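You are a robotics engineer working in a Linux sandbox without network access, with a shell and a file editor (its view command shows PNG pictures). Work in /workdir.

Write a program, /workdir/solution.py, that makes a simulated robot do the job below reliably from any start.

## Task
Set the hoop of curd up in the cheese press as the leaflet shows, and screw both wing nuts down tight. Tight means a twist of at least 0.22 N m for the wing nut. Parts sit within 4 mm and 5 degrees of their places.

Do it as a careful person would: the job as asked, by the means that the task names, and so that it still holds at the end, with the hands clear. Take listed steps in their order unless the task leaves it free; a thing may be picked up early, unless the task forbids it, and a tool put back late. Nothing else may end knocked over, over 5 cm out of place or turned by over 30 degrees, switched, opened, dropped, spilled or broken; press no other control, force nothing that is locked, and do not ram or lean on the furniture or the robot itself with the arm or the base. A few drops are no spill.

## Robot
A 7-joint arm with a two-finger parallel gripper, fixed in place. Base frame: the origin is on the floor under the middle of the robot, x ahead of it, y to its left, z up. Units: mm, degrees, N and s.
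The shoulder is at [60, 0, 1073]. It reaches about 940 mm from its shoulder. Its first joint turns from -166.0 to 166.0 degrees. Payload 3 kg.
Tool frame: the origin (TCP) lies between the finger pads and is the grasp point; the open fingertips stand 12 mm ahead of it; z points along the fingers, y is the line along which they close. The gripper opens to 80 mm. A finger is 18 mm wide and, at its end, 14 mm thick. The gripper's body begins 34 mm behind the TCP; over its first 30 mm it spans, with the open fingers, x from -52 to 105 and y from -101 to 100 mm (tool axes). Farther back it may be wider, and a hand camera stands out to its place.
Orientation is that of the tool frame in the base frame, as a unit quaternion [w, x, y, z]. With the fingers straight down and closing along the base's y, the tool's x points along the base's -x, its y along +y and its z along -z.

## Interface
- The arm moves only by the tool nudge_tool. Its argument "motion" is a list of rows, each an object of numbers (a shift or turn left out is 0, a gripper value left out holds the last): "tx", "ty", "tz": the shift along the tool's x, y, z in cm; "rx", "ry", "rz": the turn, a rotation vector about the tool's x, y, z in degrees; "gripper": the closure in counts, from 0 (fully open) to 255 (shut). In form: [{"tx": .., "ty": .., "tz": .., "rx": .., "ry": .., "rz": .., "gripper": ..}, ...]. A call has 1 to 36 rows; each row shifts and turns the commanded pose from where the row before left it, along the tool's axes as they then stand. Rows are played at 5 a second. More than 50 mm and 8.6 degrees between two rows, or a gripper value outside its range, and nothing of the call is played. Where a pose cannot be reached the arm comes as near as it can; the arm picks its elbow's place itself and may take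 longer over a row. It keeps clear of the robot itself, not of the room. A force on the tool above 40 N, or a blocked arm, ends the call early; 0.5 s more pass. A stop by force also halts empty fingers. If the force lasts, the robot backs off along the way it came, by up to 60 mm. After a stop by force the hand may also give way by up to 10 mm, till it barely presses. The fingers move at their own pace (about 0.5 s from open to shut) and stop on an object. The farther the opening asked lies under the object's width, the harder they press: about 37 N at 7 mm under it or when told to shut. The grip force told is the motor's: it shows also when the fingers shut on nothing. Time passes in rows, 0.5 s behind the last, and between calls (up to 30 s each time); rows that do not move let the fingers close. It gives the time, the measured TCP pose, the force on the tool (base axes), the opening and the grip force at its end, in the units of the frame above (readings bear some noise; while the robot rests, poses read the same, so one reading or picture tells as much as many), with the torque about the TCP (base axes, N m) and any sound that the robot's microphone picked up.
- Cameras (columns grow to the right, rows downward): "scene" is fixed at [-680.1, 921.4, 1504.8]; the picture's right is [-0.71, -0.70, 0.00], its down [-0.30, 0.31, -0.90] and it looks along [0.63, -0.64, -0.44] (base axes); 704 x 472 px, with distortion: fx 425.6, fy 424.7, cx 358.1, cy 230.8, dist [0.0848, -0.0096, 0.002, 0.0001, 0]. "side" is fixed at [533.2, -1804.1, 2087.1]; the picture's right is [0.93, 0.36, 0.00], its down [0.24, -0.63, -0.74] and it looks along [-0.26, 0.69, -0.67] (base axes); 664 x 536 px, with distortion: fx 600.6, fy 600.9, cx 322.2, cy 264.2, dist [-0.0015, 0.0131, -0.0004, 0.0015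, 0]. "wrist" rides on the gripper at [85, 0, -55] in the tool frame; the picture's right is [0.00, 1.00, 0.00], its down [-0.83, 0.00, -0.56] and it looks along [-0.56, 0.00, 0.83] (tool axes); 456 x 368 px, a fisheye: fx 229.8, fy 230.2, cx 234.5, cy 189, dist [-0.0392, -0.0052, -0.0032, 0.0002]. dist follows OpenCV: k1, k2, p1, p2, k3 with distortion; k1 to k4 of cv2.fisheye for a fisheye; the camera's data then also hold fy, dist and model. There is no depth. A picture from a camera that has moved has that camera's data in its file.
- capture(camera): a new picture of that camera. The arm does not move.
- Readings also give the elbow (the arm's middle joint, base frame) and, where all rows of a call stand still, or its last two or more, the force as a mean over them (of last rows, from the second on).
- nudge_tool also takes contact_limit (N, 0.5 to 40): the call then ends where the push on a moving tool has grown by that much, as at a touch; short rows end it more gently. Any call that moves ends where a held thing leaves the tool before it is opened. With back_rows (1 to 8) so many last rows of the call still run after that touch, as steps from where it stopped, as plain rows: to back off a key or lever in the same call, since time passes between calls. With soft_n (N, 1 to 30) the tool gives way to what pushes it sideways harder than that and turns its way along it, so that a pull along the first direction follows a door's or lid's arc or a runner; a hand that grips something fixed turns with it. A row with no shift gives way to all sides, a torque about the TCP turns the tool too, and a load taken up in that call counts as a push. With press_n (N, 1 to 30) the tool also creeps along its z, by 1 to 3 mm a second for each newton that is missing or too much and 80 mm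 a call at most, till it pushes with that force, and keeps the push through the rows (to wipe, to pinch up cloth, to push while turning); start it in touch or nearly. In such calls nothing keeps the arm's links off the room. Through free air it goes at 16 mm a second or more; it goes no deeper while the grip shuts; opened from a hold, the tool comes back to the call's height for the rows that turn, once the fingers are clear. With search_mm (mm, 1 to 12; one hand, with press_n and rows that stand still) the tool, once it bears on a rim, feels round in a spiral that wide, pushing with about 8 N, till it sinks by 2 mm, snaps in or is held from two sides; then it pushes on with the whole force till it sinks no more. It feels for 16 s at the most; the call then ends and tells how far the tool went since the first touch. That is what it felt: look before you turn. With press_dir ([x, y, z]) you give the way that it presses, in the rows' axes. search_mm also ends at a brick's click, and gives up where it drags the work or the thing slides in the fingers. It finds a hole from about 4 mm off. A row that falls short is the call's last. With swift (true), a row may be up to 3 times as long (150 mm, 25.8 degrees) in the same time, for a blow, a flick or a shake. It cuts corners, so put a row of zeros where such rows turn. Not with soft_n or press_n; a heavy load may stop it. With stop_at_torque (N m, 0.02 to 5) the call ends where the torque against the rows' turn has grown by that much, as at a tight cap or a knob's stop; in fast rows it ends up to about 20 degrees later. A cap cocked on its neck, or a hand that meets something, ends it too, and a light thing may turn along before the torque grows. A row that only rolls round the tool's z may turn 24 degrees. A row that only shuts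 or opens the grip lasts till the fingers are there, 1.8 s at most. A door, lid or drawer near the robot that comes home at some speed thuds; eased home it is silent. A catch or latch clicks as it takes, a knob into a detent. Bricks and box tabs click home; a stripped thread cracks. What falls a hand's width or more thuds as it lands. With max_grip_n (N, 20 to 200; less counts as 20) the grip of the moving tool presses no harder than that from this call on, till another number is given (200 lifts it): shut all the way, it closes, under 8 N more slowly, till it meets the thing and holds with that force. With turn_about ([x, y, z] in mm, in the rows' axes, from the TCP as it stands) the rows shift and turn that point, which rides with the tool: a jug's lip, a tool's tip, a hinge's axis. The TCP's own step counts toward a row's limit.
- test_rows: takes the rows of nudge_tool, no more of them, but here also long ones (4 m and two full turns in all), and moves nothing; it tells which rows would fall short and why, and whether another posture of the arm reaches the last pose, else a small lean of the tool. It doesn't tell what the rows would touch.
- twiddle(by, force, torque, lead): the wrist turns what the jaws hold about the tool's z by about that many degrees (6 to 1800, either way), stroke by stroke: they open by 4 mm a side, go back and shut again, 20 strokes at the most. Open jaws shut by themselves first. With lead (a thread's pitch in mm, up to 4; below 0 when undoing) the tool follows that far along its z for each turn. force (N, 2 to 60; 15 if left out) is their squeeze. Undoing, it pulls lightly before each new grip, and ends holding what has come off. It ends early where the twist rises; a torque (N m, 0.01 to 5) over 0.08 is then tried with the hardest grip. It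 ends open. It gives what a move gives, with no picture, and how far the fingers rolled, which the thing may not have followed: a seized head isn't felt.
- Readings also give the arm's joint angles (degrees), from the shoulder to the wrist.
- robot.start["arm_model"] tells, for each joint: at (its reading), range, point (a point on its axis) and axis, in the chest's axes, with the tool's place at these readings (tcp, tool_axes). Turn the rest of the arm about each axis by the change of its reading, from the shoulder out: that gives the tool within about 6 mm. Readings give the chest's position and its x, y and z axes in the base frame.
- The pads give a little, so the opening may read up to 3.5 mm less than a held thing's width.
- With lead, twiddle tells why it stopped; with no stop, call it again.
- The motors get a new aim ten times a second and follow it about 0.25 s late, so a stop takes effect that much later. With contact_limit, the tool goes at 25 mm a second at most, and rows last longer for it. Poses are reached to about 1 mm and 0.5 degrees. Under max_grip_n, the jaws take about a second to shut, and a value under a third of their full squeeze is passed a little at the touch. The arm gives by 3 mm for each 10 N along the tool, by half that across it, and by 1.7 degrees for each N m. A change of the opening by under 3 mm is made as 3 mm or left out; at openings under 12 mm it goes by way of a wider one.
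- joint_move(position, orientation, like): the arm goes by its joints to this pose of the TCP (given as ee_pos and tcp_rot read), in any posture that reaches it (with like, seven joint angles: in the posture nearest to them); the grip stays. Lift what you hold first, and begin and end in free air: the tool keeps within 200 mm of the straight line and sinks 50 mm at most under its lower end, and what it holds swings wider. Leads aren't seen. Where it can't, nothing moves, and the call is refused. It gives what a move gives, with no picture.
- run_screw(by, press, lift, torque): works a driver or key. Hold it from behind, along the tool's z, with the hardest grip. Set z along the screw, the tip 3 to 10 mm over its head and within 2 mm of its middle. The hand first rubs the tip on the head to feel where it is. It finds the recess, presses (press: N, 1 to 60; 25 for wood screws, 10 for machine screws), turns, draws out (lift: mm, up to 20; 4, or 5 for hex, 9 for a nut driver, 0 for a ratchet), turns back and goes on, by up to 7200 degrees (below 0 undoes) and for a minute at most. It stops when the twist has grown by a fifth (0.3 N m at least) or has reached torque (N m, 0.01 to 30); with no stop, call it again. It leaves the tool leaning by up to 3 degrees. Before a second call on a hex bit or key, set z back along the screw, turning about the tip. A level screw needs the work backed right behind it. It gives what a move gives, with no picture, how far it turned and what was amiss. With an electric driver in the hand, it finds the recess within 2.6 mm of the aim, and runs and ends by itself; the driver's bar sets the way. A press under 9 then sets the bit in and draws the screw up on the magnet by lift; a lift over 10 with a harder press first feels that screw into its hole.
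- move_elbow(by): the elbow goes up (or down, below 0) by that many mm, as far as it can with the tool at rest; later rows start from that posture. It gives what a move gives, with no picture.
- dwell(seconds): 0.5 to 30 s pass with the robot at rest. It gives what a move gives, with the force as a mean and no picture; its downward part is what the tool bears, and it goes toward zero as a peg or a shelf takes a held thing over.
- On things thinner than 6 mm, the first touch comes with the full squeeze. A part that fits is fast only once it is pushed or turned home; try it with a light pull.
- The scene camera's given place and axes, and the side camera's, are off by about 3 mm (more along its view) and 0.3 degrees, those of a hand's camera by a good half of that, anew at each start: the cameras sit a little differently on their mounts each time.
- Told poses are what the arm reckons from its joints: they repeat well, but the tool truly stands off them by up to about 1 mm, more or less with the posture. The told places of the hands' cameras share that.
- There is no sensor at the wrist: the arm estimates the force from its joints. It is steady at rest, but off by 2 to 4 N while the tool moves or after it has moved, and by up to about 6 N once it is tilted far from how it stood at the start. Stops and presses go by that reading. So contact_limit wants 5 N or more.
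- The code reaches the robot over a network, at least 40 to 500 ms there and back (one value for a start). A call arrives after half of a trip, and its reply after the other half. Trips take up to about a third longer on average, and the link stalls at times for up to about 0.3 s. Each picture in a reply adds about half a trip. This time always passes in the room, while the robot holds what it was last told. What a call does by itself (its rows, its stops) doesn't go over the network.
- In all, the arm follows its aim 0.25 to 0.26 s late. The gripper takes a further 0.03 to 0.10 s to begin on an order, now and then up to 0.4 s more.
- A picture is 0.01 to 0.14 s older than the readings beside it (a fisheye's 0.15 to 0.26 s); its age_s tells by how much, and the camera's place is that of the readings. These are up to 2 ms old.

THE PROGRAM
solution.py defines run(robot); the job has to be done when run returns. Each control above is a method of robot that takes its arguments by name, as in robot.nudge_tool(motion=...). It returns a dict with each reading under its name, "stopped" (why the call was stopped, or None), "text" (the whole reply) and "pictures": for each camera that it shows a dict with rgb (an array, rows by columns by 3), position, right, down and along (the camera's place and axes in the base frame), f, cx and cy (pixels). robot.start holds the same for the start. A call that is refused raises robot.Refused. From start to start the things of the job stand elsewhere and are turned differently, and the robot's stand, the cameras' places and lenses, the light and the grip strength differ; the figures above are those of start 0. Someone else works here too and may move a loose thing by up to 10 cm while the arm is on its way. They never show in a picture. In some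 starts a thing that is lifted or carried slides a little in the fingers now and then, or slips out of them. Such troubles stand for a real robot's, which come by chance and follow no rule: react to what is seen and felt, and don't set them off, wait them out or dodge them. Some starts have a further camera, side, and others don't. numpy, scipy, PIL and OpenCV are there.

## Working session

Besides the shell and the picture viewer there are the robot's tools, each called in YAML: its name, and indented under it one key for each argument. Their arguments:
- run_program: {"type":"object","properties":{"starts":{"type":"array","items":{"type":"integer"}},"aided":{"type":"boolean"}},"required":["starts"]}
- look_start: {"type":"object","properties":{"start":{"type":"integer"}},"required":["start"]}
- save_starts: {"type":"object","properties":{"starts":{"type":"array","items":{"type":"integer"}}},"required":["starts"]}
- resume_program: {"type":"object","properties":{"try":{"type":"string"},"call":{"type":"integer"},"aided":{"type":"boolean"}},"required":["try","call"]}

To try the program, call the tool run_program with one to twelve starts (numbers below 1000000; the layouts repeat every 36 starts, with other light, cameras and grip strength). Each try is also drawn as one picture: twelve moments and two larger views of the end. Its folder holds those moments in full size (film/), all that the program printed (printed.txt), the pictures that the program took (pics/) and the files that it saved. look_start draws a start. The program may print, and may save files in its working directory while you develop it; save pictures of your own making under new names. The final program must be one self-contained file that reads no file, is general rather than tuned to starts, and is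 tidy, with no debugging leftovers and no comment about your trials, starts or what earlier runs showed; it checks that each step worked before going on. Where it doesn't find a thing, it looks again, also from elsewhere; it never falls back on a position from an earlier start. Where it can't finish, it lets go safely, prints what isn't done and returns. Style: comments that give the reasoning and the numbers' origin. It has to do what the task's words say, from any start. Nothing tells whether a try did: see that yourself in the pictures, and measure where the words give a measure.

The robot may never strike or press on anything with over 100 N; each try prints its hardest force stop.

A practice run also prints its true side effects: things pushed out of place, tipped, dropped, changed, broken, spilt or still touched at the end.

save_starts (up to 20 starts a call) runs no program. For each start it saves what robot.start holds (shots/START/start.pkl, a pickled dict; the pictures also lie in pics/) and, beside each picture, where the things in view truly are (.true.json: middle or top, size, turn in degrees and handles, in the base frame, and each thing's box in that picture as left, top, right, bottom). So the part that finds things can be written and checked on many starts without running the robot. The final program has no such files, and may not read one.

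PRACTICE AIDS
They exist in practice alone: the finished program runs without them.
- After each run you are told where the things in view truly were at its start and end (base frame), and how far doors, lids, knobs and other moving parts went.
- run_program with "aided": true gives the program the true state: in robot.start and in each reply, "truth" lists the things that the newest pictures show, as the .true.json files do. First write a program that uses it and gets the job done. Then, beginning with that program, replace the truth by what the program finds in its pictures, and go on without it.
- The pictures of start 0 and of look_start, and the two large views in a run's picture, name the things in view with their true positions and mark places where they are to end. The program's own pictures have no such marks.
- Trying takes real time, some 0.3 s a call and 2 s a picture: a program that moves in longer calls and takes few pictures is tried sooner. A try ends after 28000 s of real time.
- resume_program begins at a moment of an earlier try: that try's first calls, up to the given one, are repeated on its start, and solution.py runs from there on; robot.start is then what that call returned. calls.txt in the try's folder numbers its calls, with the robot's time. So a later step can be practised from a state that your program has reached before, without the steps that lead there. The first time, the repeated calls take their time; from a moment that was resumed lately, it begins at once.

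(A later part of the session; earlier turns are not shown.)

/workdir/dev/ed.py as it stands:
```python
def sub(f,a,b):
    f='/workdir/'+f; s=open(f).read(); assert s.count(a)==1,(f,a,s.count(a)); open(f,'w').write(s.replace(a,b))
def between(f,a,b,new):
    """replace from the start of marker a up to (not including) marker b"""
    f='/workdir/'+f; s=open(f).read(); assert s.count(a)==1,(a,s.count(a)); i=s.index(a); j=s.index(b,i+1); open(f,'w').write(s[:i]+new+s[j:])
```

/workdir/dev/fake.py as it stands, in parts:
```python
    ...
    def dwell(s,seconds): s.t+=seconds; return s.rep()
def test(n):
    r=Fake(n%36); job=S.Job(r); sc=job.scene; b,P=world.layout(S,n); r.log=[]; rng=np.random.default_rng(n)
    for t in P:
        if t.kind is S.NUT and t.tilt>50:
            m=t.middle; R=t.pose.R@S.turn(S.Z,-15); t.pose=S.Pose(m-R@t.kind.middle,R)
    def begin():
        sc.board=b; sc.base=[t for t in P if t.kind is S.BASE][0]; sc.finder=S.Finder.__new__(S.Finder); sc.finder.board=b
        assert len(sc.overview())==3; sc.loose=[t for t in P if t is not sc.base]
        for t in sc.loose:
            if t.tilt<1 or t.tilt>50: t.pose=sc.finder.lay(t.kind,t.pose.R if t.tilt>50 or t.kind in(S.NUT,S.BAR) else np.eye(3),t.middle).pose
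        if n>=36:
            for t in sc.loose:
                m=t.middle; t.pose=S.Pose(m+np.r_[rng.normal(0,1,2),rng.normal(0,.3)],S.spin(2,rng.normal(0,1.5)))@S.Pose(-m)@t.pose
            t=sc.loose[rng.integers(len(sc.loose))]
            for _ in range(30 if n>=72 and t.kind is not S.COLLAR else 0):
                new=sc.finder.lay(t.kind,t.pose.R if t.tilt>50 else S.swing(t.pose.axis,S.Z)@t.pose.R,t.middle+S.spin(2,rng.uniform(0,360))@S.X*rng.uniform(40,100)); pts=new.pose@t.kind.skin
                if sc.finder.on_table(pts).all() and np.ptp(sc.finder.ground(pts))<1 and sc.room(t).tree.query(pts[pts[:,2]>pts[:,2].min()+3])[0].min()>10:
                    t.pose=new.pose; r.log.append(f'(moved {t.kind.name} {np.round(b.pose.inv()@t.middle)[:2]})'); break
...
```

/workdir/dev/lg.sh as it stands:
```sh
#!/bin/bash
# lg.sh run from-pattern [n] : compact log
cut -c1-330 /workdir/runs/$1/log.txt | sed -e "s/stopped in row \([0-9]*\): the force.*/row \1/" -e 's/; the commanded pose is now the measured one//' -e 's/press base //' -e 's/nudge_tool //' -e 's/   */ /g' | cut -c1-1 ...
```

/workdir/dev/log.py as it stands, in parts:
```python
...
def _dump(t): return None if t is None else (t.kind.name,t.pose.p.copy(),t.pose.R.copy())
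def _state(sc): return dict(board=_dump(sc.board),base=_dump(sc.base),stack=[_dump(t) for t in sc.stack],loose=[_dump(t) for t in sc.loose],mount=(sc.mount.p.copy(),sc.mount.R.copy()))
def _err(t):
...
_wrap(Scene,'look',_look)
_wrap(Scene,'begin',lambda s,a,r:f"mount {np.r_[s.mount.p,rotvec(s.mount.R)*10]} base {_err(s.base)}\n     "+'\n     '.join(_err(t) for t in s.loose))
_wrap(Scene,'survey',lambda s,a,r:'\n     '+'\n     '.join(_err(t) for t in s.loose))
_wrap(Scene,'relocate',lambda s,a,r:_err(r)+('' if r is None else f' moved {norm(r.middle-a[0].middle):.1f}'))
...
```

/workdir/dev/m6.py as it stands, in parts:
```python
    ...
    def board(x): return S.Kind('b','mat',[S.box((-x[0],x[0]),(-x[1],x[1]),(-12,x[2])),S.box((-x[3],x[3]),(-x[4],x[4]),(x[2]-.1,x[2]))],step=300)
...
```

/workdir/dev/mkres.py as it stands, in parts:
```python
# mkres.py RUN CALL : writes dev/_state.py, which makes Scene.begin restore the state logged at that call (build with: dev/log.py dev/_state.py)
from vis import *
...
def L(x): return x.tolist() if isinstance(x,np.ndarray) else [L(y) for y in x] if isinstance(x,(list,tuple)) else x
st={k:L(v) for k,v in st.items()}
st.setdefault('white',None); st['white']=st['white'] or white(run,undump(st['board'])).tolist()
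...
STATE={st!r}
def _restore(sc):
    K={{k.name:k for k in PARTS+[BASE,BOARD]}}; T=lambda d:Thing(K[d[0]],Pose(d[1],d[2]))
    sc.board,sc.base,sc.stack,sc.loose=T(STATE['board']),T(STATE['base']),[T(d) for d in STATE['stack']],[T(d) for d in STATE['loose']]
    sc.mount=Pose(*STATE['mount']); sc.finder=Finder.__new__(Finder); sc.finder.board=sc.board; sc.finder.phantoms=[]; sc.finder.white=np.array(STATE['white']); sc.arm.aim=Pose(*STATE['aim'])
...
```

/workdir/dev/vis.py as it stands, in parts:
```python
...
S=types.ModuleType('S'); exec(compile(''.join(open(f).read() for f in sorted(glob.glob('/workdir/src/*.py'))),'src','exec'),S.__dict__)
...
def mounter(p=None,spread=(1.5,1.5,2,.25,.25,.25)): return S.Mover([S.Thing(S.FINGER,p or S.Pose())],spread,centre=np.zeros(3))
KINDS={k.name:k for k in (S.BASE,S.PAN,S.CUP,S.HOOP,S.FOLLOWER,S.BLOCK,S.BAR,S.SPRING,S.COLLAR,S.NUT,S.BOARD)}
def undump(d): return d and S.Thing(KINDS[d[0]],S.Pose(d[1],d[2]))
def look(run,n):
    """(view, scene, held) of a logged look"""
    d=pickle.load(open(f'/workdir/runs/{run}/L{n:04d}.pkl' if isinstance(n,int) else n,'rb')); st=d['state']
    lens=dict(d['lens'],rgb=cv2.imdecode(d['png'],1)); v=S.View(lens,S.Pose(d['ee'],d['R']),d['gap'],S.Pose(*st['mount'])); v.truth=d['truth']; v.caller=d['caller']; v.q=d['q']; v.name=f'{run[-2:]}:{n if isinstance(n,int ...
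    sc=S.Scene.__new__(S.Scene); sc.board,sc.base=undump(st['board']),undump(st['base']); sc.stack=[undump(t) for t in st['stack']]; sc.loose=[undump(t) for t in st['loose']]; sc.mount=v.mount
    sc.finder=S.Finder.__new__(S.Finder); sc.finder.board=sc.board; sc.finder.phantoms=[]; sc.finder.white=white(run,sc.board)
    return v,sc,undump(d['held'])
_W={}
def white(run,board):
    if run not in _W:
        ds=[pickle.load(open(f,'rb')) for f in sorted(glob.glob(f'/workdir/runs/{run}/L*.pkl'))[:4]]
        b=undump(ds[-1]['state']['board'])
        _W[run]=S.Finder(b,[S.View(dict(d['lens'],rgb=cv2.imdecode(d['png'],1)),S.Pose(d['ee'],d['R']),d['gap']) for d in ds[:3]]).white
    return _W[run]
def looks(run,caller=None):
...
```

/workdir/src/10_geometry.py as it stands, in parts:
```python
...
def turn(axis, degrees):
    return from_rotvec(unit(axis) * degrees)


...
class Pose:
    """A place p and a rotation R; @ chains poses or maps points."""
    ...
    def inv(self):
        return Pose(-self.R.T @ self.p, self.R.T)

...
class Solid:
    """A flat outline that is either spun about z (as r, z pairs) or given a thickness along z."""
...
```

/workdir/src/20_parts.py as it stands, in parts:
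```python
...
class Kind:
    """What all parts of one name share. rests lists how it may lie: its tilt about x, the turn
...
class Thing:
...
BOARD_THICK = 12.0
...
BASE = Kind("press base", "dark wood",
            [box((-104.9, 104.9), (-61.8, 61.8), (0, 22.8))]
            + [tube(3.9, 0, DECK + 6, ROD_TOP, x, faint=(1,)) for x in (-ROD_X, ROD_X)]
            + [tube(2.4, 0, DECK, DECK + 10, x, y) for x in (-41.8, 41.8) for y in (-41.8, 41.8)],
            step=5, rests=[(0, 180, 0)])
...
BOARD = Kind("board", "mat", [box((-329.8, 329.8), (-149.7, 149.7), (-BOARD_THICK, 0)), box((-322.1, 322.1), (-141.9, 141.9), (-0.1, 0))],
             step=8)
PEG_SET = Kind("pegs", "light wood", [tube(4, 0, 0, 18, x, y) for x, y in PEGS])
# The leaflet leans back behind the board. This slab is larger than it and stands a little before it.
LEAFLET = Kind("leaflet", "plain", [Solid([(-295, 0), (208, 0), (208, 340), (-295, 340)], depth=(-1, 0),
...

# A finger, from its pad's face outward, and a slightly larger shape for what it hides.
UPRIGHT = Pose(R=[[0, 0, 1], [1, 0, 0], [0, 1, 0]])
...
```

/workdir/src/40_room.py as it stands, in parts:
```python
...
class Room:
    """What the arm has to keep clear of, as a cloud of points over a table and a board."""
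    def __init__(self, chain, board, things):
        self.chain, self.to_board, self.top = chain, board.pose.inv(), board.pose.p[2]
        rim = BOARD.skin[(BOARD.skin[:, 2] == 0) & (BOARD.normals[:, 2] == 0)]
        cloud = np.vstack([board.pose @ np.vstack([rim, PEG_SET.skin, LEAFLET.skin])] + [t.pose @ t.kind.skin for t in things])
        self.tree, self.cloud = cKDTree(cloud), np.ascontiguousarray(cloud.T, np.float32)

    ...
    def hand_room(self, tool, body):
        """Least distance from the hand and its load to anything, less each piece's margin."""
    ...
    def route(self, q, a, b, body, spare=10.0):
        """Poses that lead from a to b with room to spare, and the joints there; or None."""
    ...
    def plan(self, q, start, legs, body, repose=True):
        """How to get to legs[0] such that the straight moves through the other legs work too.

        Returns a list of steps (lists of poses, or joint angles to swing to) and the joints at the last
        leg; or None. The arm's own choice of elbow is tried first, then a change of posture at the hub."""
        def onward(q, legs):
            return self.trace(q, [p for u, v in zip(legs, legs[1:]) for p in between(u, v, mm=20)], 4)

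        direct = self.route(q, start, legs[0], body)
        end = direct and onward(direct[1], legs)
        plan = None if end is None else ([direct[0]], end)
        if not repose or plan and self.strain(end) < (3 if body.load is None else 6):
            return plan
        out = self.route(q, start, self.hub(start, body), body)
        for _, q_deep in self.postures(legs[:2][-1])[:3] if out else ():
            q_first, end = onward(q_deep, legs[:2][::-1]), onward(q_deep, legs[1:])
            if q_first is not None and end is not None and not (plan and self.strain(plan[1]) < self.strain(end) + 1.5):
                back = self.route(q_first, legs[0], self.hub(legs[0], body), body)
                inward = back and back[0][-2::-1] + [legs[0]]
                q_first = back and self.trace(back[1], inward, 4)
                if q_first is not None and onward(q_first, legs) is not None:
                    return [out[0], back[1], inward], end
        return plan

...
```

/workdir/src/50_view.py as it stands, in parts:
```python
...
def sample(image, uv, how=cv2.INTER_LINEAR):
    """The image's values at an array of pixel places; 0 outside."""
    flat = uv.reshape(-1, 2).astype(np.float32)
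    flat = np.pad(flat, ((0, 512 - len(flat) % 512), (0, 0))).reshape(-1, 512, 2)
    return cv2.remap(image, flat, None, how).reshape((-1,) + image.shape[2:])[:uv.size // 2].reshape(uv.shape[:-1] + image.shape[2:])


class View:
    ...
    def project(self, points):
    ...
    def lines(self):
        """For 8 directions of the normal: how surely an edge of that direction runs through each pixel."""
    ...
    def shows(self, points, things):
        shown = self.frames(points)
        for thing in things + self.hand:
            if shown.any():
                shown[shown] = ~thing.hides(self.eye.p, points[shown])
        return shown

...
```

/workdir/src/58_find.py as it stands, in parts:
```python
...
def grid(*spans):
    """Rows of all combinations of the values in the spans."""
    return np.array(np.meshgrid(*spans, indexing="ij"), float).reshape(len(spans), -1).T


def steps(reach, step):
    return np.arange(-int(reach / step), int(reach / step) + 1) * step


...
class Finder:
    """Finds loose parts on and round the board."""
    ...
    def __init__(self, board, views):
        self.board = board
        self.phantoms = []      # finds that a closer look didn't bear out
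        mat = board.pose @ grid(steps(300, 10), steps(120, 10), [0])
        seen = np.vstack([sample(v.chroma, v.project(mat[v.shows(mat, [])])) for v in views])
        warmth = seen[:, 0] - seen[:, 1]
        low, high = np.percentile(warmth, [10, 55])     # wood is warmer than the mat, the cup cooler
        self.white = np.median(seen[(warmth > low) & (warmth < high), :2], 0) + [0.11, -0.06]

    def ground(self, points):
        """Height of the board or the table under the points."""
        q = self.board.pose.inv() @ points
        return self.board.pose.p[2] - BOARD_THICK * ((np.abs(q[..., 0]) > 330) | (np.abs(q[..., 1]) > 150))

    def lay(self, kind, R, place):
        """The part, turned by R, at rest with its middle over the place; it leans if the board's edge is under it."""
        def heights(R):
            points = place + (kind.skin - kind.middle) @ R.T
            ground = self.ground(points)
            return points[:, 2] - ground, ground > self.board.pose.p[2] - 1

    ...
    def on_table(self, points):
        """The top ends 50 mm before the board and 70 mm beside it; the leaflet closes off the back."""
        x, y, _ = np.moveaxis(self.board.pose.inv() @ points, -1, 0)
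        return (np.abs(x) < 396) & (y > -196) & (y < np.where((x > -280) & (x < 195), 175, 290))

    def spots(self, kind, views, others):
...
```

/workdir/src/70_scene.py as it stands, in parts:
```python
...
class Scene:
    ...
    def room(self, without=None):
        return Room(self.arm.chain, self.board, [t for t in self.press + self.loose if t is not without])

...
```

```bash
cd /workdir/dev; export OMP_NUM_THREADS=1 OPENBLAS_NUM_THREADS=1; python3 - <<'E'
from ed import *
between('src/20_parts.py','# The leaflet leans back','# A finger, from','''# The leaflet, 420 mm wide, leans back behind the board. This slab is larger than it and stands a little before it.
SHEET = Pose((0, 178, -BOARD_THICK), turn(X, 54))
LEAFLET = Kind("leaflet", "plain", [Solid([(-226, 0), (226, 0), (226, 340), (-226, 340)], depth=(-1, 0), at=SHEET + Y * -15)],
               step=12)

''')
sub('src/40_room.py','np.vstack([rim, PEG_SET.skin, LEAFLET.skin])','np.vstack([rim, PEG_SET.skin])')
sub('src/40_room.py','''        direct = self.route(q, start, legs[0], body)
''','''        if self.hand_room(legs[0], body) < 0:
            return None
        direct = self.route(q, start, legs[0], body)
''')
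sub('src/58_find.py','''        self.white = np.median(seen[(warmth > low) & (warmth < high), :2], 0) + [0.11, -0.06]
''','''        self.white = np.median(seen[(warmth > low) & (warmth < high), :2], 0) + [0.11, -0.06]
        self.leaflet = self.find_leaflet(views)

    def find_leaflet(self, views):
        """It is white on white, but full of print: take the stretch of its width that holds most edges."""
        xs = steps(420, 4)
        points = self.board.pose @ SHEET @ grid(xs, np.arange(10, 130, 4), [0])
        shown = np.array([v.shows(points, []) for v in views])
        edges = shown * np.array([sample(v.lines.max(0), v.project(points)) for v in views])
        edges, shown = (a.sum(0).reshape(len(xs), -1).sum(1) for a in (edges, shown))
        x = max(steps(140, 4), key=lambda x: (edges / (shown + 1))[np.abs(xs - x) < 210].sum())
        return Thing(LEAFLET, self.board.pose @ Pose(X * x))
''')
sub('src/58_find.py','''        x, y, _ = np.moveaxis(self.board.pose.inv() @ points, -1, 0)
        return (np.abs(x) < 396) & (y > -196) & (y < np.where((x > -280) & (x < 195), 175, 290))''','''        x, y, _ = np.moveaxis(self.board.pose.inv() @ points, -1, 0)
        before_leaflet = np.abs((self.leaflet.pose.inv() @ points)[..., 0]) < 215
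        return (np.abs(x) < 396) & (y > -196) & (y < np.where(before_leaflet, 175, 290))''')
sub('src/70_scene.py','''        return Room(self.arm.chain, self.board, [t for t in self.press + self.loose if t is not without])''','''        leaflet = self.finder.leaflet if self.finder else Thing(LEAFLET, self.board.pose)
        return Room(self.arm.chain, self.board, [t for t in self.press + self.loose + [leaflet] if t is not without])''')
# dev tools
sub('dev/log.py',"mount=(sc.mount.p.copy(),sc.mount.R.copy()))","mount=(sc.mount.p.copy(),sc.mount.R.copy()),leaflet=_dump(sc.finder and sc.finder.leaflet))")
sub('dev/log.py',"""base {_err(s.base)}\\n     "+""","""base {_err(s.base)} leaflet {(s.board.pose.inv()@s.finder.leaflet.pose.p)[0]:.0f}\\n     "+""")
sub('dev/vis.py',"S.NUT,S.BOARD)}","S.NUT,S.BOARD,S.LEAFLET)}")
sub('dev/vis.py',"sc.finder.white=white(run,sc.board)\n","sc.finder.white=white(run,sc.board); sc.finder.leaflet=_W[run].leaflet\n")
sub('dev/vis.py',"for d in ds[:3]]).white\n    return _W[run]","for d in ds[:3]])\n    return _W[run].white")
sub('dev/mkres.py',"st={k:L(v) for k,v in st.items()}","import vis; white(run,undump(st['board'])); t=vis._W[run].leaflet; st['leaflet']=(t.kind.name,t.pose.p,t.pose.R)\nst={k:L(v) for k,v in st.items()}")
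sub('dev/mkres.py',"PARTS+[BASE,BOARD]","PARTS+[BASE,BOARD,LEAFLET]")
sub('dev/mkres.py',"sc.finder.phantoms=[];","sc.finder.phantoms=[]; sc.finder.leaflet=T(STATE['leaflet']);")
sub('dev/fake.py',"sc.finder=S.Finder.__new__(S.Finder); sc.finder.board=b\n","sc.finder=S.Finder.__new__(S.Finder); sc.finder.board=b; sc.finder.leaflet=S.Thing(S.LEAFLET,b.pose@S.Pose(S.X*LX.get(n%36,-30)))\n")
sub('dev/fake.py',"def test(n):","LX={2:-31,11:-42,20:7,21:86,27:-67,28:15,33:-24,0:-47,31:-84,6:18,24:-38,3:-44,10:-22,32:-16}\ndef test(n):")
E
grep -n "PEG_SET\|Finder(" ../src/*.py | head; python3 fake.py 21 10 27 57
```

```text
../src/20_parts.py:83:PEG_SET = Kind("pegs", "light wood", [tube(4, 0, 0, 18, x, y) for x, y in PEGS])
../src/40_room.py:53:        cloud = np.vstack([board.pose @ np.vstack([rim, PEG_SET.skin])] + [t.pose @ t.kind.skin for t in things])
../src/58_find.py:98:            weight = sample(view.usable * (1 - view.mask(others + view.hand + [Thing(PEG_SET, self.board.pose)] * (kind is NUT), 2)), at) \
../src/70_scene.py:70:        self.mount, self.finder = mount.things[0].pose, Finder(self.board, views)
21 ok sim555 cpu9 bar>MAT:0/0 bar:14/14 nut_L>MAT:45/45 INSP3 nut_L>MAT:45/45
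10 ok sim528 cpu8 bar>MAT:0/0 bar:14/14 spri_L:30/120 JM
27 ok sim583 cpu7 bar>MAT:0/0 bar:14/14 spri_L:40/130 JM nut>MAT:20/20 JM JM
57 ok sim565 cpu8 bar>MAT:0/0 bar:14/14 nut_L>MAT:45/45 INSP3 nut_L>MAT:45/45
```

```bash
cd /workdir; dev/lg.sh 027_start78 'done drain' 110 | cut -c1-150
```

```text
[ 54 97.8] put_in ==== done drain cup 
[ 54 97.8] decide hoop tilt0 at[-282.1 -78.8 45.1] lean0 pitch0 cost0.0 gap20 press=True steps1 
[ 58 104.7] relocate hoop tilt0.1/0 err[-1.3 -1.3 -0.5] moved 2.4 
[ 63 113.3] pick gap 2.6 F[-0.4 -0.8 -4. ] 
[ 64 114.9] {} STOP stopped in row 4: the held thing left the tool F [-1.2, 0.2, -0.6] T [-0.01, 0.23, 0.05] gap 0.0 q [102. 18. -37. 121. 15. 45. 86.
[ 68 119.7] sight_press True tilt0.0/0 err[ 1.9 -4.3 -0.2] dyaw-0.6 
[ 68 119.7] sight_seated score 0.10 hoop tilt0.2/0 err[ 257.5 -155.3 33.7] in press [ 0.9 -0.4 33.9] 
[ 72 127.4] sight_press True tilt0.0/0 err[ 0.4 0.3 -0.4] dyaw-0.3 
[ 72 127.4] sight_seated score 0.14 hoop tilt0.1/0 err[ 256.2 -152.4 33.6] in press [-0.3 0.7 33.9] 
[ 76 134.0] sight_press True tilt0.0/0 err[-0.3 -1.6 -0.3] dyaw-0.1 
[ 76 134.0] sight_seated score 0.14 hoop tilt0.2/0 err[ 254. -153.8 33.7] in press [ 1.1 1.2 34. ] 
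[ 76 134.0] sits_right False 
[ 76 134.0] put_in TROUBLE the hoop isn't in the fingers
[ 89 153.4] sight_press True tilt0.0/0 err[ 1.4 -0.8 -0.3] dyaw-0.2 
[ 89 153.4] survey 
 hoop tilt0.6/0 err[ 1.8 0.4 -0.3]
 cross bar tilt0.0/0 err[ 0.3 -0.8 -0.6] dyaw-0.3
 follower tilt13.1/12 err[-0. -3.8 0.1]
 pusher block tilt0.0/0 err[-0.1 -2.3 -0.4]
 spring tilt0.0/0 err[-0.5 -1.6 -0.1]
 spring tilt67.6/90 err[2.4 2.6 0.7]
 collar tilt0.0/0 err[ 0.3 -1.5 -0.6]
 collar tilt0.0/0 err[-0.3 -1.4 -0.4]
 wing nut tilt0.0/0 err[ 0.1 -2.2 -0.6] dyaw-1.3
 wing nut tilt0.0/0 err[-0.7 -1.4 -0.9] dyaw-0.4 cpu4.1
[ 89 153.4] decide hoop tilt1 at[-288.2 -33.2 44.9] lean1 pitch0 cost0.0 gap20 press=True steps1 
[ 93 164.1] relocate hoop tilt0.3/0 err[ 0.6 -0.6 -0.8] moved 1.6 
[ 97 171.6] pick gap 2.7 F[ 0.7 -1.4 -3.7] 
[ 100 177.3] sight_held score 0.70 hoop tilt0.7/1 err[ 0.2 -0.8 -0.2] slid [ 0.4 -1.7 5.2 0.4 0. -0.3] 
[ 100 177.3] sight_press True tilt0.0/0 err[-0.2 -0.3 -0.6] dyaw-0.4 
[ 103 180.3] sight_held score 0.76 hoop tilt0.4/0 err[-0.3 -0.9 -0.6] slid [-0. -0.3 -0.2 0.1 -0.1 -0.1] 
[ 103 180.3] sight_press True tilt0.0/0 err[-0.2 -0.6 -0.6] dyaw-0.3 
[ 110 190.6] {'contact_limit': 6} STOP row 12
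[ 110 190.6] lower True off [0.4 0.6 0.2 0.1 0. 0. ] F[ 1.2 -1.1 -2.6] gap 2.4 q[ 78. 32. -44. 117. 33. 43. 28.] 
[ 115 196.1] sight_press True tilt0.0/0 err[-0.4 -0.6 -0.5] dyaw-0.4 
[ 115 196.1] sight_seated score 0.74 hoop tilt0.3/0 err[ 0. -0.9 -0.6] in press [ 0.9 0.2 33.9] 
[ 115 196.1] put_in ==== done hoop 
[ 115 196.1] decide follower tilt13 at[353.3 133.7 16.3] lean38 pitch40 cost3.2 gap41 press=True steps1 
[ 119 205.3] relocate follower tilt12.3/12 err[ 0.8 -0.2 -0.4] moved 3.7 
[ 124 213.9] pick gap 23.1 F[ 1.9 -0.5 -5.8] 
[ 124 213.9] put_in TROUBLE no way to bring the follower to its place
[ 128 229.4] sight_held score 0.64 follower tilt0.3/0 err[-1.1 -0.9 1.2] slid [-0.5 -1.1 -0.8 0.1 -0. -0.1] 
[ 129 233.2] {'contact_limit': 6} STOP row 12
[ 129 233.2] lower True off [-0.7 0.4 1.3 -0.1 0.2 -0.1] F[-3.5 -0.4 5.7] gap 23.1 q[ 64. 45. -4. 96. -6. 79. -190.] 
[ 145 259.4] sight_press True tilt0.0/0 err[ 1.5 -0.5 -0.3] dyaw-0.3 
[ 145 259.4] survey 
 cross bar tilt0.0/0 err[ 0.4 -0.7 -0.6] dyaw-0.3
 follower tilt0.0/0 err[ 1. 0.5 -0.4]
 pusher block tilt0.0/0 err[-0. -2.2 -0.4]
 spring tilt0.0/0 err[-0.2 -1.6 -0.2]
 spring tilt90.0/90 err[-0.4 -0.8 -0.8]
 collar tilt0.0/0 err[ 0.2 -1.4 -0.6]
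 collar tilt0.0/0 err[ 0. -1.5 -0.5]
 wing nut tilt0.0/0 err[ 0.4 -2.1 -0.6] dyaw-0.2
 wing nut tilt0.0/0 err[-0.5 -1.3 -0.9] dyaw-0.5 cpu2.9
[ 145 259.4] decide follower tilt0 at[-199.7 -63. 19.8] lean0 pitch0 cost0.0 gap41 press=True steps1 
[ 149 268.9] relocate follower tilt0.0/0 err[ 0. -0. -0.5] moved 1.1 
[ 154 277.5] pick gap 23.5 F[ 0.2 -1.5 -0.5] 
[ 157 283.3] sight_held score 0.65 follower tilt0.2/0 err[-0.1 -0.4 0.1] slid [ 0.2 -0.6 -0.5 0.1 0.1 0. ] 
[ 157 283.3] sight_press True tilt0.0/0 err[-0.5 -0.7 -0.4] dyaw-0.3 
[ 160 289.8] {'contact_limit': 6} STOP row 14
[ 160 289.8] lower True off [ 1.1 -0. 0.1 -0. 0.1 -0. ] F[-1.4 -0.9 0.5] gap 23.3 q[ 59. 29. -23. 111. 16. 43. 27.] 
[ 165 295.5] sight_press True tilt0.0/0 err[-0.5 -0.7 -0.4] dyaw-0.3 
[ 165 295.5] sight_seated score 0.68 follower tilt0.5/0 err[ 0.9 -1.1 -0.8] in press [-0.4 0. 93.6] 
[ 165 295.5] put_in ==== done follower 
[ 165 295.5] decide pusher block tilt0 at[274.5 -45.9 17.8] lean0 pitch0 cost0.0 gap60 press=True steps1 
[ 169 303.4] relocate pusher block tilt0.0/0 err[-0.6 -1.2 -0.9] moved 1.3 
[ 173 311.5] pick gap 43.9 F[-0.2 -0.3 -0.3] 
[ 176 317.4] sight_held score 0.57 pusher block tilt0.5/0 err[-0.3 -1. -1.4] slid [-0.2 -1. -0. -0.1 0.3 -0. ] 
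[ 176 317.4] sight_press True tilt0.0/0 err[-0.4 -0.6 -0.4] dyaw-0.3 
[ 179 322.8] {'contact_limit': 6} STOP row 9
[ 179 322.8] lower True off [ 0.3 0.5 -0.7 -0.2 0.1 -0. ] F[-0.8 -0.6 0.1] gap 43.9 q[ 59. 27. -23. 110. 14. 45. 28.] 
[ 184 328.5] sight_press True tilt0.0/0 err[-0.2 -0.8 -0.2] dyaw-0.3 
[ 184 328.5] sight_seated score 0.59 pusher block tilt0.3/0 err[-0.3 -1.5 -0.7] in press [ 1. 0.6 117.5] 
[ 184 328.5] put_in ==== done pusher block 
[ 184 328.5] decide cross bar tilt0 at[ 40. -99.9 8.6] lean0 pitch0 cost103.0 gap47 press=False steps1 
[ 188 334.9] relocate cross bar tilt0.0/0 err[-0.5 -0.5 -0.8] dyaw-0.4 moved 0.9 
[ 192 343.0] pick gap 29.4 F[-0.6 -1.4 -0.8] 
[ 195 348.2] sight_held score 0.81 cross bar tilt0.3/0 err[ 0.2 -0.7 -1.2] dyaw0.1 slid [-0.7 -0.6 -0. -0. -0.2 0.7] 
[ 196 352.1] {'contact_limit': 6} STOP row 11
[ 196 352.1] lower True off [-0.4 -1.6 -0.3 0.3 -0.2 -0.7] F[-0.4 -0.7 0.8] gap 29.4 q[ 73. 31. -16. 131. 24. 21. 82.] 
[ 199 356.5] decide cross bar tilt0 at[-199.1 -66. 8.8] lean14 pitch14 cost1.1 gap47 press=True steps1 
[ 203 360.4] relocate cross bar tilt0.0/0 err[-0.6 -0.6 -0.6] dyaw0.0 moved 1.0 
[ 207 367.9] pick gap 29.4 F[-0.6 -1. -0.8] 
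[ 211 375.0] sight_held score 0.76 cross bar tilt0.4/0 err[-0.3 0.1 -0.9] dyaw-0.4 slid [-0.6 -0.7 0. -0. -0.4 -0. ] 
[ 214 378.8] sight_held score 0.79 cross bar tilt0.4/0 err[-0.9 -0.6 -1.1] dyaw-0.4 slid [ 0.4 -0.3 0.3 -0. 0.1 -0. ] 
[ 214 378.8] sight_press True tilt0.0/0 err[-1.1 -1.5 -0.4] dyaw-0.1 
[ 218 382.9] sight_held score 0.83 cross bar tilt0.4/0 err[-0.6 -0.6 -0.9] dyaw-0.4 slid [ 0.2 0. -0.3 -0. -0. 0. ] 
[ 218 382.9] sight_rod [-1. -0.6 0. ] yaw -0.26 tilt 0.4 z 223.7 
[ 221 385.9] sight_held score 0.82 cross bar tilt0.4/1 err[-1. 0. -1.] dyaw0.1 slid [-0.3 0.1 0.2 -0. -0. 0. ] 
[ 221 385.9] sight_rod [ 1.1 -0.6 0. ] yaw 0.23 tilt 0.4 z 222.5 
[ 224 388.9] sight_held score 0.82 cross bar tilt0.2/0 err[-0.5 -0.7 -0.7] dyaw0.0 slid [ 0. -0.3 -0.1 -0. 0. -0. ] 
[ 224 388.9] sight_rod [ 0.2 -0.6 0. ] yaw 0.19 tilt 0.2 z 222.9 
[ 227 392.0] sight_held score 0.83 cross bar tilt0.2/0 err[-0.6 -0.5 -1.1] dyaw-0.3 slid [-0.4 0.3 0.1 -0. 0. 0. ] 
[ 227 392.0] sight_rod [-0.6 -0. 0. ] yaw -0.15 tilt 0.2 z 223.5 
[ 230 395.1] sight_held score 0.83 cross bar tilt0.3/0 err[-1. -0.4 -0.6] dyaw-0.3 slid [ 0.2 0.1 0. 0. -0.1 -0.1] 
[ 230 395.1] sight_rod [ 0.1 0.2 -0. ] yaw -0.16 tilt 0.3 z 223.0 
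[ 230 395.1] centre_bar 975 0.0 F[ 1.4 -1.7 -1.6] 
[ 233 399.2] sight_held score 0.85 cross bar tilt0.3/0 err[-1. -0.1 -0.9] dyaw-0.3 slid [ 0.1 -0.2 0. -0. -0. -0. ] 
[ 236 404.4] sight_held score 0.66 cross bar tilt0.3/0 err[-0.5 -0.2 -1. ] dyaw-0.3 slid [ 0.2 0.1 0.1 -0. -0.1 0. ] 
[ 236 404.4] sight_rod [ 0.4 -1.1 0. ] yaw -0.17 tilt 0.3 z 183.6 
[ 239 407.4] sight_held score 0.69 cross bar tilt0.1/0 err[-1. -0.4 -0.3] dyaw-0.3 slid [-0.2 -0.1 0.1 -0. 0. 0.1] 
[ 239 407.4] sight_rod [-0.5 1.2 -0. ] yaw -0.18 tilt 0.1 z 184.3 
[ 242 410.5] sight_held score 0.68 cross bar tilt0.0/0 err[-0.8 -0.3 -0.3] dyaw0.1 slid [ 0.3 0.3 -0.4 0. -0.1 -0. ] 
[ 242 410.5] sight_rod [ 0.1 1.4 -0. ] yaw 0.23 tilt 0.0 z 184.3 
[ 245 413.5] sight_held score 0.68 cross bar tilt0.2/0 err[-0.7 -0.4 -0.7] dyaw0.1 slid [-0.2 -0.1 -0.1 -0. 0.1 0.1] 
[ 245 413.5] sight_rod [-0.5 0.8 -0. ] yaw 0.21 tilt 0.2 z 183.9 
[ 248 416.5] sight_held score 0.68 cross bar tilt0.4/0 err[-0.8 -0.4 -0.9] dyaw-0.3 slid [-0.1 -0. 0.3 0. -0.2 -0. ] 
[ 248 416.5] sight_rod [ 0.2 0.6 -0. ] yaw -0.20 tilt 0.4 z 183.7 
[ 249 418.2] centre_bar 936 0.0 F[ 3.7 3.2 -2.2] 
```

```bash
cd /workdir; dev/lg.sh 027_start78 '249 418.2' 2000 | grep -v "sight_rod\|sight_held\|^ [a-z]" | cut -c1-140 | head -90; cat runs/027_start78/printed.txt
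```

```text
[ 249 418.2] centre_bar 936 0.0 F[ 3.7 3.2 -2.2] 
[ 250 420.7] {'contact_limit': 6} STOP row 7
[ 268 439.4] centre_bar 936 0.0 F[ 2.4 3.3 -1.5] 
[ 277 449.2] centre_bar 936 0.4 F[ 3.3 2.9 -0.6] 
[ 296 470.4] centre_bar 936 -0.4 F[4.3 2.1 0.2] 
[ 297 472.4] {'contact_limit': 6} STOP row 6
[ 299 473.8] thread_bar False cpu3.4
[ 299 473.8] lower False off [-0.2 -0.3 27. -0.3 -0.3 0.3] F[3.6 2.9 0. ] gap 29.4 q[ 52. 23. -20. 107. 25. 57. 64.] cpu3.4
[ 307 485.5] sight_press True tilt0.0/0 err[-1.7 -2. -0.4] dyaw-0.1 
[ 324 503.4] centre_bar 975 0.0 F[ 0.3 -1.4 -1.4] 
[ 343 525.7] centre_bar 936 0.0 F[ 3.5 1.4 -1.5] 
[ 344 527.7] {'contact_limit': 6} STOP row 6
[ 362 546.1] centre_bar 936 0.0 F[ 1.5 1.5 -0.8] 
[ 363 548.2] {'contact_limit': 6} STOP row 6
[ 381 566.6] centre_bar 936 0.4 F[1.3 0.7 1.2] 
[ 382 568.9] {'contact_limit': 6} STOP row 6
[ 400 587.4] centre_bar 936 -0.4 F[-0.4 1.1 -0.6] 
[ 401 589.6] {'contact_limit': 6} STOP row 7
[ 403 590.9] thread_bar False cpu3.5
[ 403 590.9] lower False off [ 0.2 -0.7 26.2 0.1 -0.6 0.3] F[-1.4 1.7 1.3] gap 29.4 q[ 50. 23. -17. 107. 24. 56. 64.] cpu3.5
[ 411 602.8] sight_press True tilt0.0/0 err[-0.9 -1.8 -0.5] dyaw0.2 
[ 428 620.6] centre_bar 975 0.0 F[-1. -1. -0.3] 
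[ 447 643.1] centre_bar 936 0.0 F[-4. -2.3 0.2] 
[ 448 645.1] {'contact_limit': 6} STOP row 6
[ 466 663.6] centre_bar 936 0.0 F[ 0. -0.5 -0.1] 
[ 467 665.4] {'contact_limit': 6} STOP row 5
[ 481 678.7] centre_bar 936 0.4 F[0.1 0.2 0.4] 
[ 482 681.5] {'contact_limit': 6} STOP row 7
[ 485 684.9] {'contact_limit': 6} STOP row 3
[ 500 700.0] centre_bar 936 -0.4 F[ 2.6 4.8 -0.5] 
[ 501 702.2] {'contact_limit': 6} STOP row 7
[ 503 703.5] thread_bar False cpu3.4
[ 503 703.5] lower False off [ 0.1 -0.2 29.7 0.5 0.4 -0.1] F[2.3 3. 0.7] gap 29.4 q[ 48. 22. -15. 107. 23. 57. 64.] cpu3.4
[ 511 715.3] sight_press True tilt0.0/0 err[-1.2 -1.9 -0.5] dyaw0.2 
[ 527 731.4] centre_bar 974 0.0 F[-0.9 -1.4 -0.9] 
[ 546 754.2] centre_bar 935 0.0 F[1.9 0.7 0. ] 
[ 547 756.4] {'contact_limit': 6} STOP row 7
[ 565 774.9] centre_bar 935 0.0 F[ 0.7 -2.2 0.4] 
[ 583 793.7] centre_bar 935 0.4 F[-0.1 0.3 -1.6] 
[ 584 796.3] {'contact_limit': 6} STOP row 6
[ 602 814.7] centre_bar 935 -0.4 F[ 2.2 3. -2.2] 
[ 603 816.7] {'contact_limit': 6} STOP row 6
[ 605 818.1] thread_bar False cpu3.3
[ 605 818.1] lower False off [ 0.2 -0.4 26.9 0.4 0.5 -0.1] F[3.5 4.5 1.2] gap 29.4 q[ 46. 22. -13. 107. 22. 57. 65.] cpu3.3
[ 606 821.7] put_in TROUBLE the cross bar doesn't go into its place
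[ 610 830.8] {'contact_limit': 6} STOP row 11
[ 610 830.8] lower True off [-1.3 0.9 -0.8 0.1 0.6 -0.8] F[-1.3 -1.3 0.7] gap 29.4 q[ 56. 30. 2. 129. 35. 23. 71.] 
[ 626 855.7] sight_press True tilt0.0/0 err[ 1.5 -0.5 -0.4] dyaw0.2 
[ 626 855.7] survey 
[ 626 855.7] decide cross bar tilt0 at[-200.4 -63.5 8.5] lean14 pitch14 cost1.1 gap47 press=True steps1 
[ 630 864.9] relocate cross bar tilt0.0/0 err[-1.1 -0.7 -0.6] dyaw-0.6 moved 2.3 
[ 634 873.0] pick gap 29.4 F[-1.3 -0.1 -1.3] 
[ 641 883.6] sight_press True tilt0.0/0 err[-1.4 -1.2 -0.5] dyaw0.2 
[ 644 886.6] sight_press True tilt0.0/0 err[-1.2 -1.2 -0.8] dyaw0.4 
[ 654 896.7] centre_bar 974 0.0 F[-0.1 -2.3 0.7] 
[ 672 917.9] centre_bar 935 0.0 F[ 0.9 0.9 -0.3] 
[ 676 924.2] {'contact_limit': 6} STOP row 3
[ 678 925.6] centre_bar 935 0.0 F[1.2 1.3 0.8] 
[ 687 935.6] centre_bar 935 0.4 F[ 1.4 1.6 -0.4] 
[ 688 938.5] {'contact_limit': 6} STOP row 6
[ 699 949.2] centre_bar 935 -0.4 F[ 1. 2. -1.1] 
[ 700 952.1] {'contact_limit': 6} STOP row 7
[ 702 953.4] thread_bar False cpu2.0
[ 702 953.4] lower False off [-0.5 -0.8 26.8 -0.2 -0.5 -0.1] F[ 3.3 0.3 -0.5] gap 29.4 q[ 46. 22. -13. 107. 23. 57. 64.] cpu2.0
[ 710 965.1] sight_press True tilt0.0/0 err[-1.9 -1.7 -0.4] dyaw0.1 
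[ 726 981.2] centre_bar 975 0.0 F[ 1.3 -3.2 1.1] 
[ 745 1004.0] centre_bar 936 0.0 F[ 2.4 0.4 -0.7] 
[ 746 1006.0] {'contact_limit': 6} STOP row 5
[ 757 1016.3] centre_bar 936 0.0 F[ 2.8 3.4 -0.6] 
[ 758 1018.9] {'contact_limit': 6} STOP row 5
[ 776 1036.9] centre_bar 936 0.4 F[ 1. 1.9 -1.4] 
[ 795 1057.3] centre_bar 936 -0.4 F[ 2.9 3. -0.3] 
[ 796 1059.5] {'contact_limit': 6} STOP row 7
[ 798 1060.9] thread_bar False cpu3.0
[ 798 1060.9] lower False off [ 0.2 -0. 26.7 -0.1 -0.3 -0.4] F[ 1.1 2.6 -0.8] gap 29.4 q[ 44. 22. -11. 107. 22. 57. 65.] cpu3.0
[ 806 1072.7] sight_press True tilt0.0/0 err[-1.2 -2.2 -0.6] dyaw0.3 
[ 819 1085.8] centre_bar 974 0.0 F[-1. -0.9 0.1] 
[ 838 1108.8] centre_bar 935 0.0 F[1.7 1.9 0.9] 
[ 839 1111.2] {'contact_limit': 6} STOP row 7
[ 857 1129.6] centre_bar 935 0.0 F[0.9 1.9 0.8] 
[ 866 1139.6] centre_bar 935 0.4 F[ 0.3 -1.3 -0.4] 
[ 867 1142.3] {'contact_limit': 6} STOP row 6
[ 885 1160.7] centre_bar 935 -0.4 F[3.2 2. 1.2] 
[ 886 1163.0] {'contact_limit': 6} STOP row 7
[ 888 1164.3] thread_bar False cpu2.7
[ 888 1164.3] lower False off [-0.3 -0.1 26.6 -0.2 -0.2 0.2] F[2.7 2.5 1.3] gap 29.4 q[ 43. 22. -10. 107. 21. 57. 66.] cpu2.7
[ 896 1176.0] sight_press True tilt0.0/0 err[-0.9 -1.8 -0.5] dyaw-0.7 
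[ 913 1193.7] centre_bar 975 0.0 F[ 1.4 -1.2 0.9] 
[ 932 1216.1] centre_bar 936 0.0 F[1.7 1. 0.4] 
[ 933 1217.8] {'contact_limit': 6} STOP row 5
hoop: the hoop isn't in the fingers
follower: no way to bring the follower to its place
cross bar: the cross bar doesn't go into its place
cross bar: the cross bar doesn't go into its place
spring: the spring isn't in the fingers
```

```bash
cd /workdir; dev/lg.sh 027_start78 '249 418.2' 2000 | grep -v "^ [a-z]" | cut -c1-140 | head -32; echo ...;  dev/lg.sh 027_start78 '933 1217.8' 2000 | grep -v "sight_rod\|sight_held\|^ [a-z]" | grep -E "thread_bar|lower|put_in|sight_seated" | cut -c1-130 | head -30
```

```text
[ 249 418.2] centre_bar 936 0.0 F[ 3.7 3.2 -2.2] 
[ 250 420.7] {'contact_limit': 6} STOP row 7
[ 252 422.1] sight_held score 0.68 cross bar tilt0.8/1 err[-1.1 -0.1 -0.6] dyaw-0.3 slid [ 0.2 -0.1 0.1 -0. 0.6 0.2] 
[ 255 425.6] sight_held score 0.68 cross bar tilt0.8/1 err[-0.9 -0.2 -1. ] dyaw-0.4 slid [-0.2 -0. -0.3 -0. 0.1 0. ] 
[ 255 425.6] sight_rod [-0.2 0.7 -0. ] yaw -0.23 tilt 0.8 z 183.6 
[ 258 428.7] sight_held score 0.70 cross bar tilt0.4/1 err[-0.4 -0.1 -1. ] dyaw-0.4 slid [ 0.1 -0.2 0.2 0. 0.2 -0.1] 
[ 258 428.7] sight_rod [-0.5 0.4 -0. ] yaw -0.22 tilt 0.4 z 184.6 
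[ 261 431.7] sight_held score 0.69 cross bar tilt0.1/0 err[-0.7 -0.6 -0.9] dyaw-0.4 slid [-0.2 0. -0.1 -0. -0.2 0. ] 
[ 261 431.7] sight_rod [ 0.3 0.5 -0. ] yaw -0.23 tilt 0.1 z 184.7 
[ 264 434.7] sight_held score 0.69 cross bar tilt0.1/0 err[-0.7 -0.7 -1. ] dyaw-0.4 slid [-0.1 0. -0. -0. 0. -0. ] 
[ 264 434.7] sight_rod [ 0.4 0.5 -0. ] yaw -0.22 tilt 0.1 z 184.6 
[ 267 437.8] sight_held score 0.68 cross bar tilt0.3/1 err[-1. -0.5 -0.8] dyaw-0.3 slid [ 0.5 0.1 0.1 -0. 0. 0.1] 
[ 267 437.8] sight_rod [ 0.1 0.4 -0. ] yaw -0.20 tilt 0.3 z 183.7 
[ 268 439.4] centre_bar 936 0.0 F[ 2.4 3.3 -1.5] 
[ 271 442.8] sight_held score 0.68 cross bar tilt0.7/1 err[-1. -0.5 -0.7] dyaw-0.3 slid [-0.2 0.1 -0.1 -0. 0.3 0.2] 
[ 274 446.2] sight_held score 0.68 cross bar tilt0.2/0 err[-1.2 -0.2 -0.3] dyaw-0.3 slid [ 0.4 0. -0.1 0. -0.1 -0.1] 
[ 274 446.2] sight_rod [-1.1 -0.8 0. ] yaw -0.14 tilt 0.2 z 180.3 
[ 277 449.2] sight_held score 0.68 cross bar tilt0.2/0 err[-0.4 0. -0.4] dyaw-0.8 slid [-0.2 0.1 0.5 -0. -0. 0. ] 
[ 277 449.2] sight_rod [ 0.1 0.4 -0. ] yaw 0.32 tilt 0.2 z 183.2 
[ 277 449.2] centre_bar 936 0.4 F[ 3.3 2.9 -0.6] 
[ 280 453.3] sight_held score 0.67 cross bar tilt0.3/1 err[-0.7 -0. -0.9] dyaw-0.7 slid [ 0.2 -0.4 -0.2 -0. 0.3 0.1] 
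[ 283 456.7] sight_held score 0.69 cross bar tilt0.1/0 err[-0.3 0. -1.3] dyaw-0.6 slid [-0.3 0.5 -0.2 0. -0.1 -0. ] 
[ 283 456.7] sight_rod [ 0.2 0.2 -0. ] yaw 0.49 tilt 0.1 z 181.3 
[ 286 459.7] sight_held score 0.68 cross bar tilt0.2/0 err[-1.1 -0.8 -1.3] dyaw-0.3 slid [-0.4 -0.2 0.2 0. 0.1 -0. ] 
[ 286 459.7] sight_rod [ 0.2 -1. 0. ] yaw -0.18 tilt 0.2 z 183.3 
[ 289 462.7] sight_held score 0.69 cross bar tilt0.1/1 err[-1.1 -0.4 -1.3] dyaw-0.2 slid [ 0.5 0.4 0.1 -0. -0.1 0.1] 
[ 289 462.7] sight_rod [-0.1 0.2 -0. ] yaw -0.08 tilt 0.1 z 184.3 
[ 292 465.7] sight_held score 0.68 cross bar tilt0.3/0 err[-1.2 -0.7 -0.3] dyaw-0.3 slid [-0.1 -0.3 -0.1 0. -0.1 -0. ] 
[ 292 465.7] sight_rod [ 0.1 -0. -0. ] yaw -0.18 tilt 0.3 z 184.3 
[ 295 468.7] sight_held score 0.69 cross bar tilt0.2/0 err[-1.3 -0.8 -0.3] dyaw-0.3 slid [ 0.1 -0. -0. 0. 0.1 -0. ] 
[ 295 468.7] sight_rod [ 0.1 -0.1 0. ] yaw -0.18 tilt 0.2 z 184.3 
[ 296 470.4] centre_bar 936 -0.4 F[4.3 2.1 0.2] 
...
[ 972 1260.8] thread_bar False cpu2.6
[ 972 1260.8] lower False off [-0.4 -0.2 26.2 0. -0.1 0.1] F[ 1.4 3.6 -0.2] gap 29.4 q[ 41. 21. -8. 108. 20. 56. 66.] cpu2.6
[ 973 1264.5] put_in TROUBLE the cross bar doesn't go into its place
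[ 977 1273.2] lower True off [-0.9 1.7 -0.8 0.6 0.5 -0.4] F[ 0. -2.4 2.8] gap 29.2 q[ 52. 29. 5. 130. 32. 22. 72.] 
[1086 1412.2] thread_bar False cpu2.9
[1086 1412.2] lower False off [ 0.2 -0.7 26.8 0. 0.5 0.4] F[3. 0.6 1. ] gap 29.4 q[ 43. 22. -10. 108. 22. 57. 65.] cpu2.9
[1129 1463.5] thread_bar True 
[1130 1466.7] lower True off [ 1.1 0.6 0.9 -0.1 0.4 -0. ] F[-0.5 -0.2 1.2] gap 29.4 q[ 41. 24. -8. 108. 22. 54. 64.] 
[1135 1472.4] sight_seated score 0.60 cross bar tilt0.1/0 err[-0.7 -0.5 -1.2] dyaw-0.8 in press [ -0.2 -0.2 153.6] 
[1135 1472.4] put_in ==== done cross bar cpu5.0
[1150 1495.9] sight_seated score 0.00 spring tilt0.0/90 err[ 30.7 253.2 180.8] in press [ 82. 0. 163.] 
[1154 1503.3] sight_seated score 0.06 spring tilt0.8/90 err[ 32.1 254.5 181.7] in press [ 82. -0. 164.1] 
[1158 1509.9] sight_seated score 0.08 spring tilt4.7/90 err[ 30.4 250.7 178.6] in press [ 81.9 0.3 161.1] 
[1158 1509.9] put_in TROUBLE the spring isn't in the fingers
[1189 1565.2] lower True off [ 0.3 -0.5 1.5 -0.2 -0.5 0. ] F[-0.3 3. -0.6] gap 16.8 q[ 68. 43. -3. 96. -74. 103. -40.] 
[1194 1570.9] sight_seated score 0.56 spring tilt0.6/179 err[-0. 0.3 1.3] in press [ 81.9 0.2 170.6] 
[1194 1570.9] put_in ==== done spring 
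[1214 1618.3] lower True off [-1.2 2. -0.3 -0.1 -0.1 0. ] F[ 3.3 -1.1 -5.2] gap 16.7 q[ 16. 39. -7. 103. 88. 97. 38.] 
[1219 1623.9] sight_seated score 0.52 spring tilt0.8/0 err[-0.7 -0.4 -0.5] in press [-82.1 -0.1 172. ] 
[1219 1623.9] put_in ==== done spring cpu3.0
[1239 1663.1] lower True off [-0.3 2.6 -0.1 -0. -0.1 0. ] F[0.6 0.4 1. ] gap 23.0 q[ 76. 21. -34. 111. 16. 52. 79.] 
[1244 1668.6] sight_seated score 0.62 collar tilt4.3/3 err[-0.2 -1.5 -1.5] in press [ 82.3 -1. 196.8] 
[1244 1668.6] put_in ==== done collar 
[1262 1696.7] lower True off [-0.5 0. 1.1 0.1 -0.3 -0. ] F[-1.4 0.6 1.1] gap 23.0 q[ 63. 26. -37. 106. 19. 54. 62.] 
[1267 1702.4] sight_seated score 0.52 collar tilt2.0/1 err[-1.2 -0.4 0.7] in press [-81.9 -0.5 203.2] 
[1267 1702.4] put_in ==== done collar 
[1286 1735.1] lower True off [-0.6 0.7 0.3 -0.1 -0.2 0. ] F[0.8 1. 0.2] gap 18.9 q[ 2. 22. 46. 110. -20. 56. -2.] 
[1292 1745.1] sight_seated score 0.77 wing nut tilt1.3/0 err[-0.3 -0.9 -1.7] dyaw-0.9 in press [ 82.1 -0.6 215.2] 
[1292 1745.1] put_in ==== done wing nut 
[1298 1752.6] sight_seated score 0.48 wing nut tilt1.4/0 err[-0.9 -0.2 -0.4] dyaw-1.1 in press [ 82.4 1.7 216.3] 
```

```bash
cd /workdir; for r in runs/0[12]*_start*; do [ -f $r/log.txt ] && echo -n "$(basename $r): " && grep -E "centre_bar|thread_bar" $r/log.txt | awk '{for(i=1;i<=NF;i++) if($i=="centre_bar"){printf "%s/%s ", ($(i+1)>955?"T":"S"), $(i+2)} else if($i=="thread_bar") printf "=%s ", $(i+1)}' | cut -c1-150; echo; done 2>/dev/null | grep "/"
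```

```text
023_start72: T/0.0 S/0.0 =True T/0.0 S/0.0 =True T/0.0 S/0.0 =True T/0.0 S/0.0 =True T/0.0 S/0.0 =True T/0.0 S/0.0 =True T/0.0 T/0.45 S/0.45 S/0.9 S/0.0 =False 
027_start103: T/0.0 S/0.0 =True 
027_start105: T/0.0 S/0.0 =True 
027_start74: T/0.0 S/0.0 =True 
027_start78: T/0.0 S/0.0 S/0.0 S/0.4 S/-0.4 =False T/0.0 S/0.0 S/0.0 S/0.4 S/-0.4 =False T/0.0 S/0.0 S/0.0 S/0.4 S/-0.4 =False T/0.0 S/0.0 S/0.0 S/0.4 S/-0.4 =Fals
027_start83: T/0.0 S/0.0 =True 
027_start92: T/0.0 S/0.0 S/0.0 S/0.4 =True 
027_start93: T/0.0 S/0.0 =True 
027_start96: T/0.0 S/0.0 =True 
```

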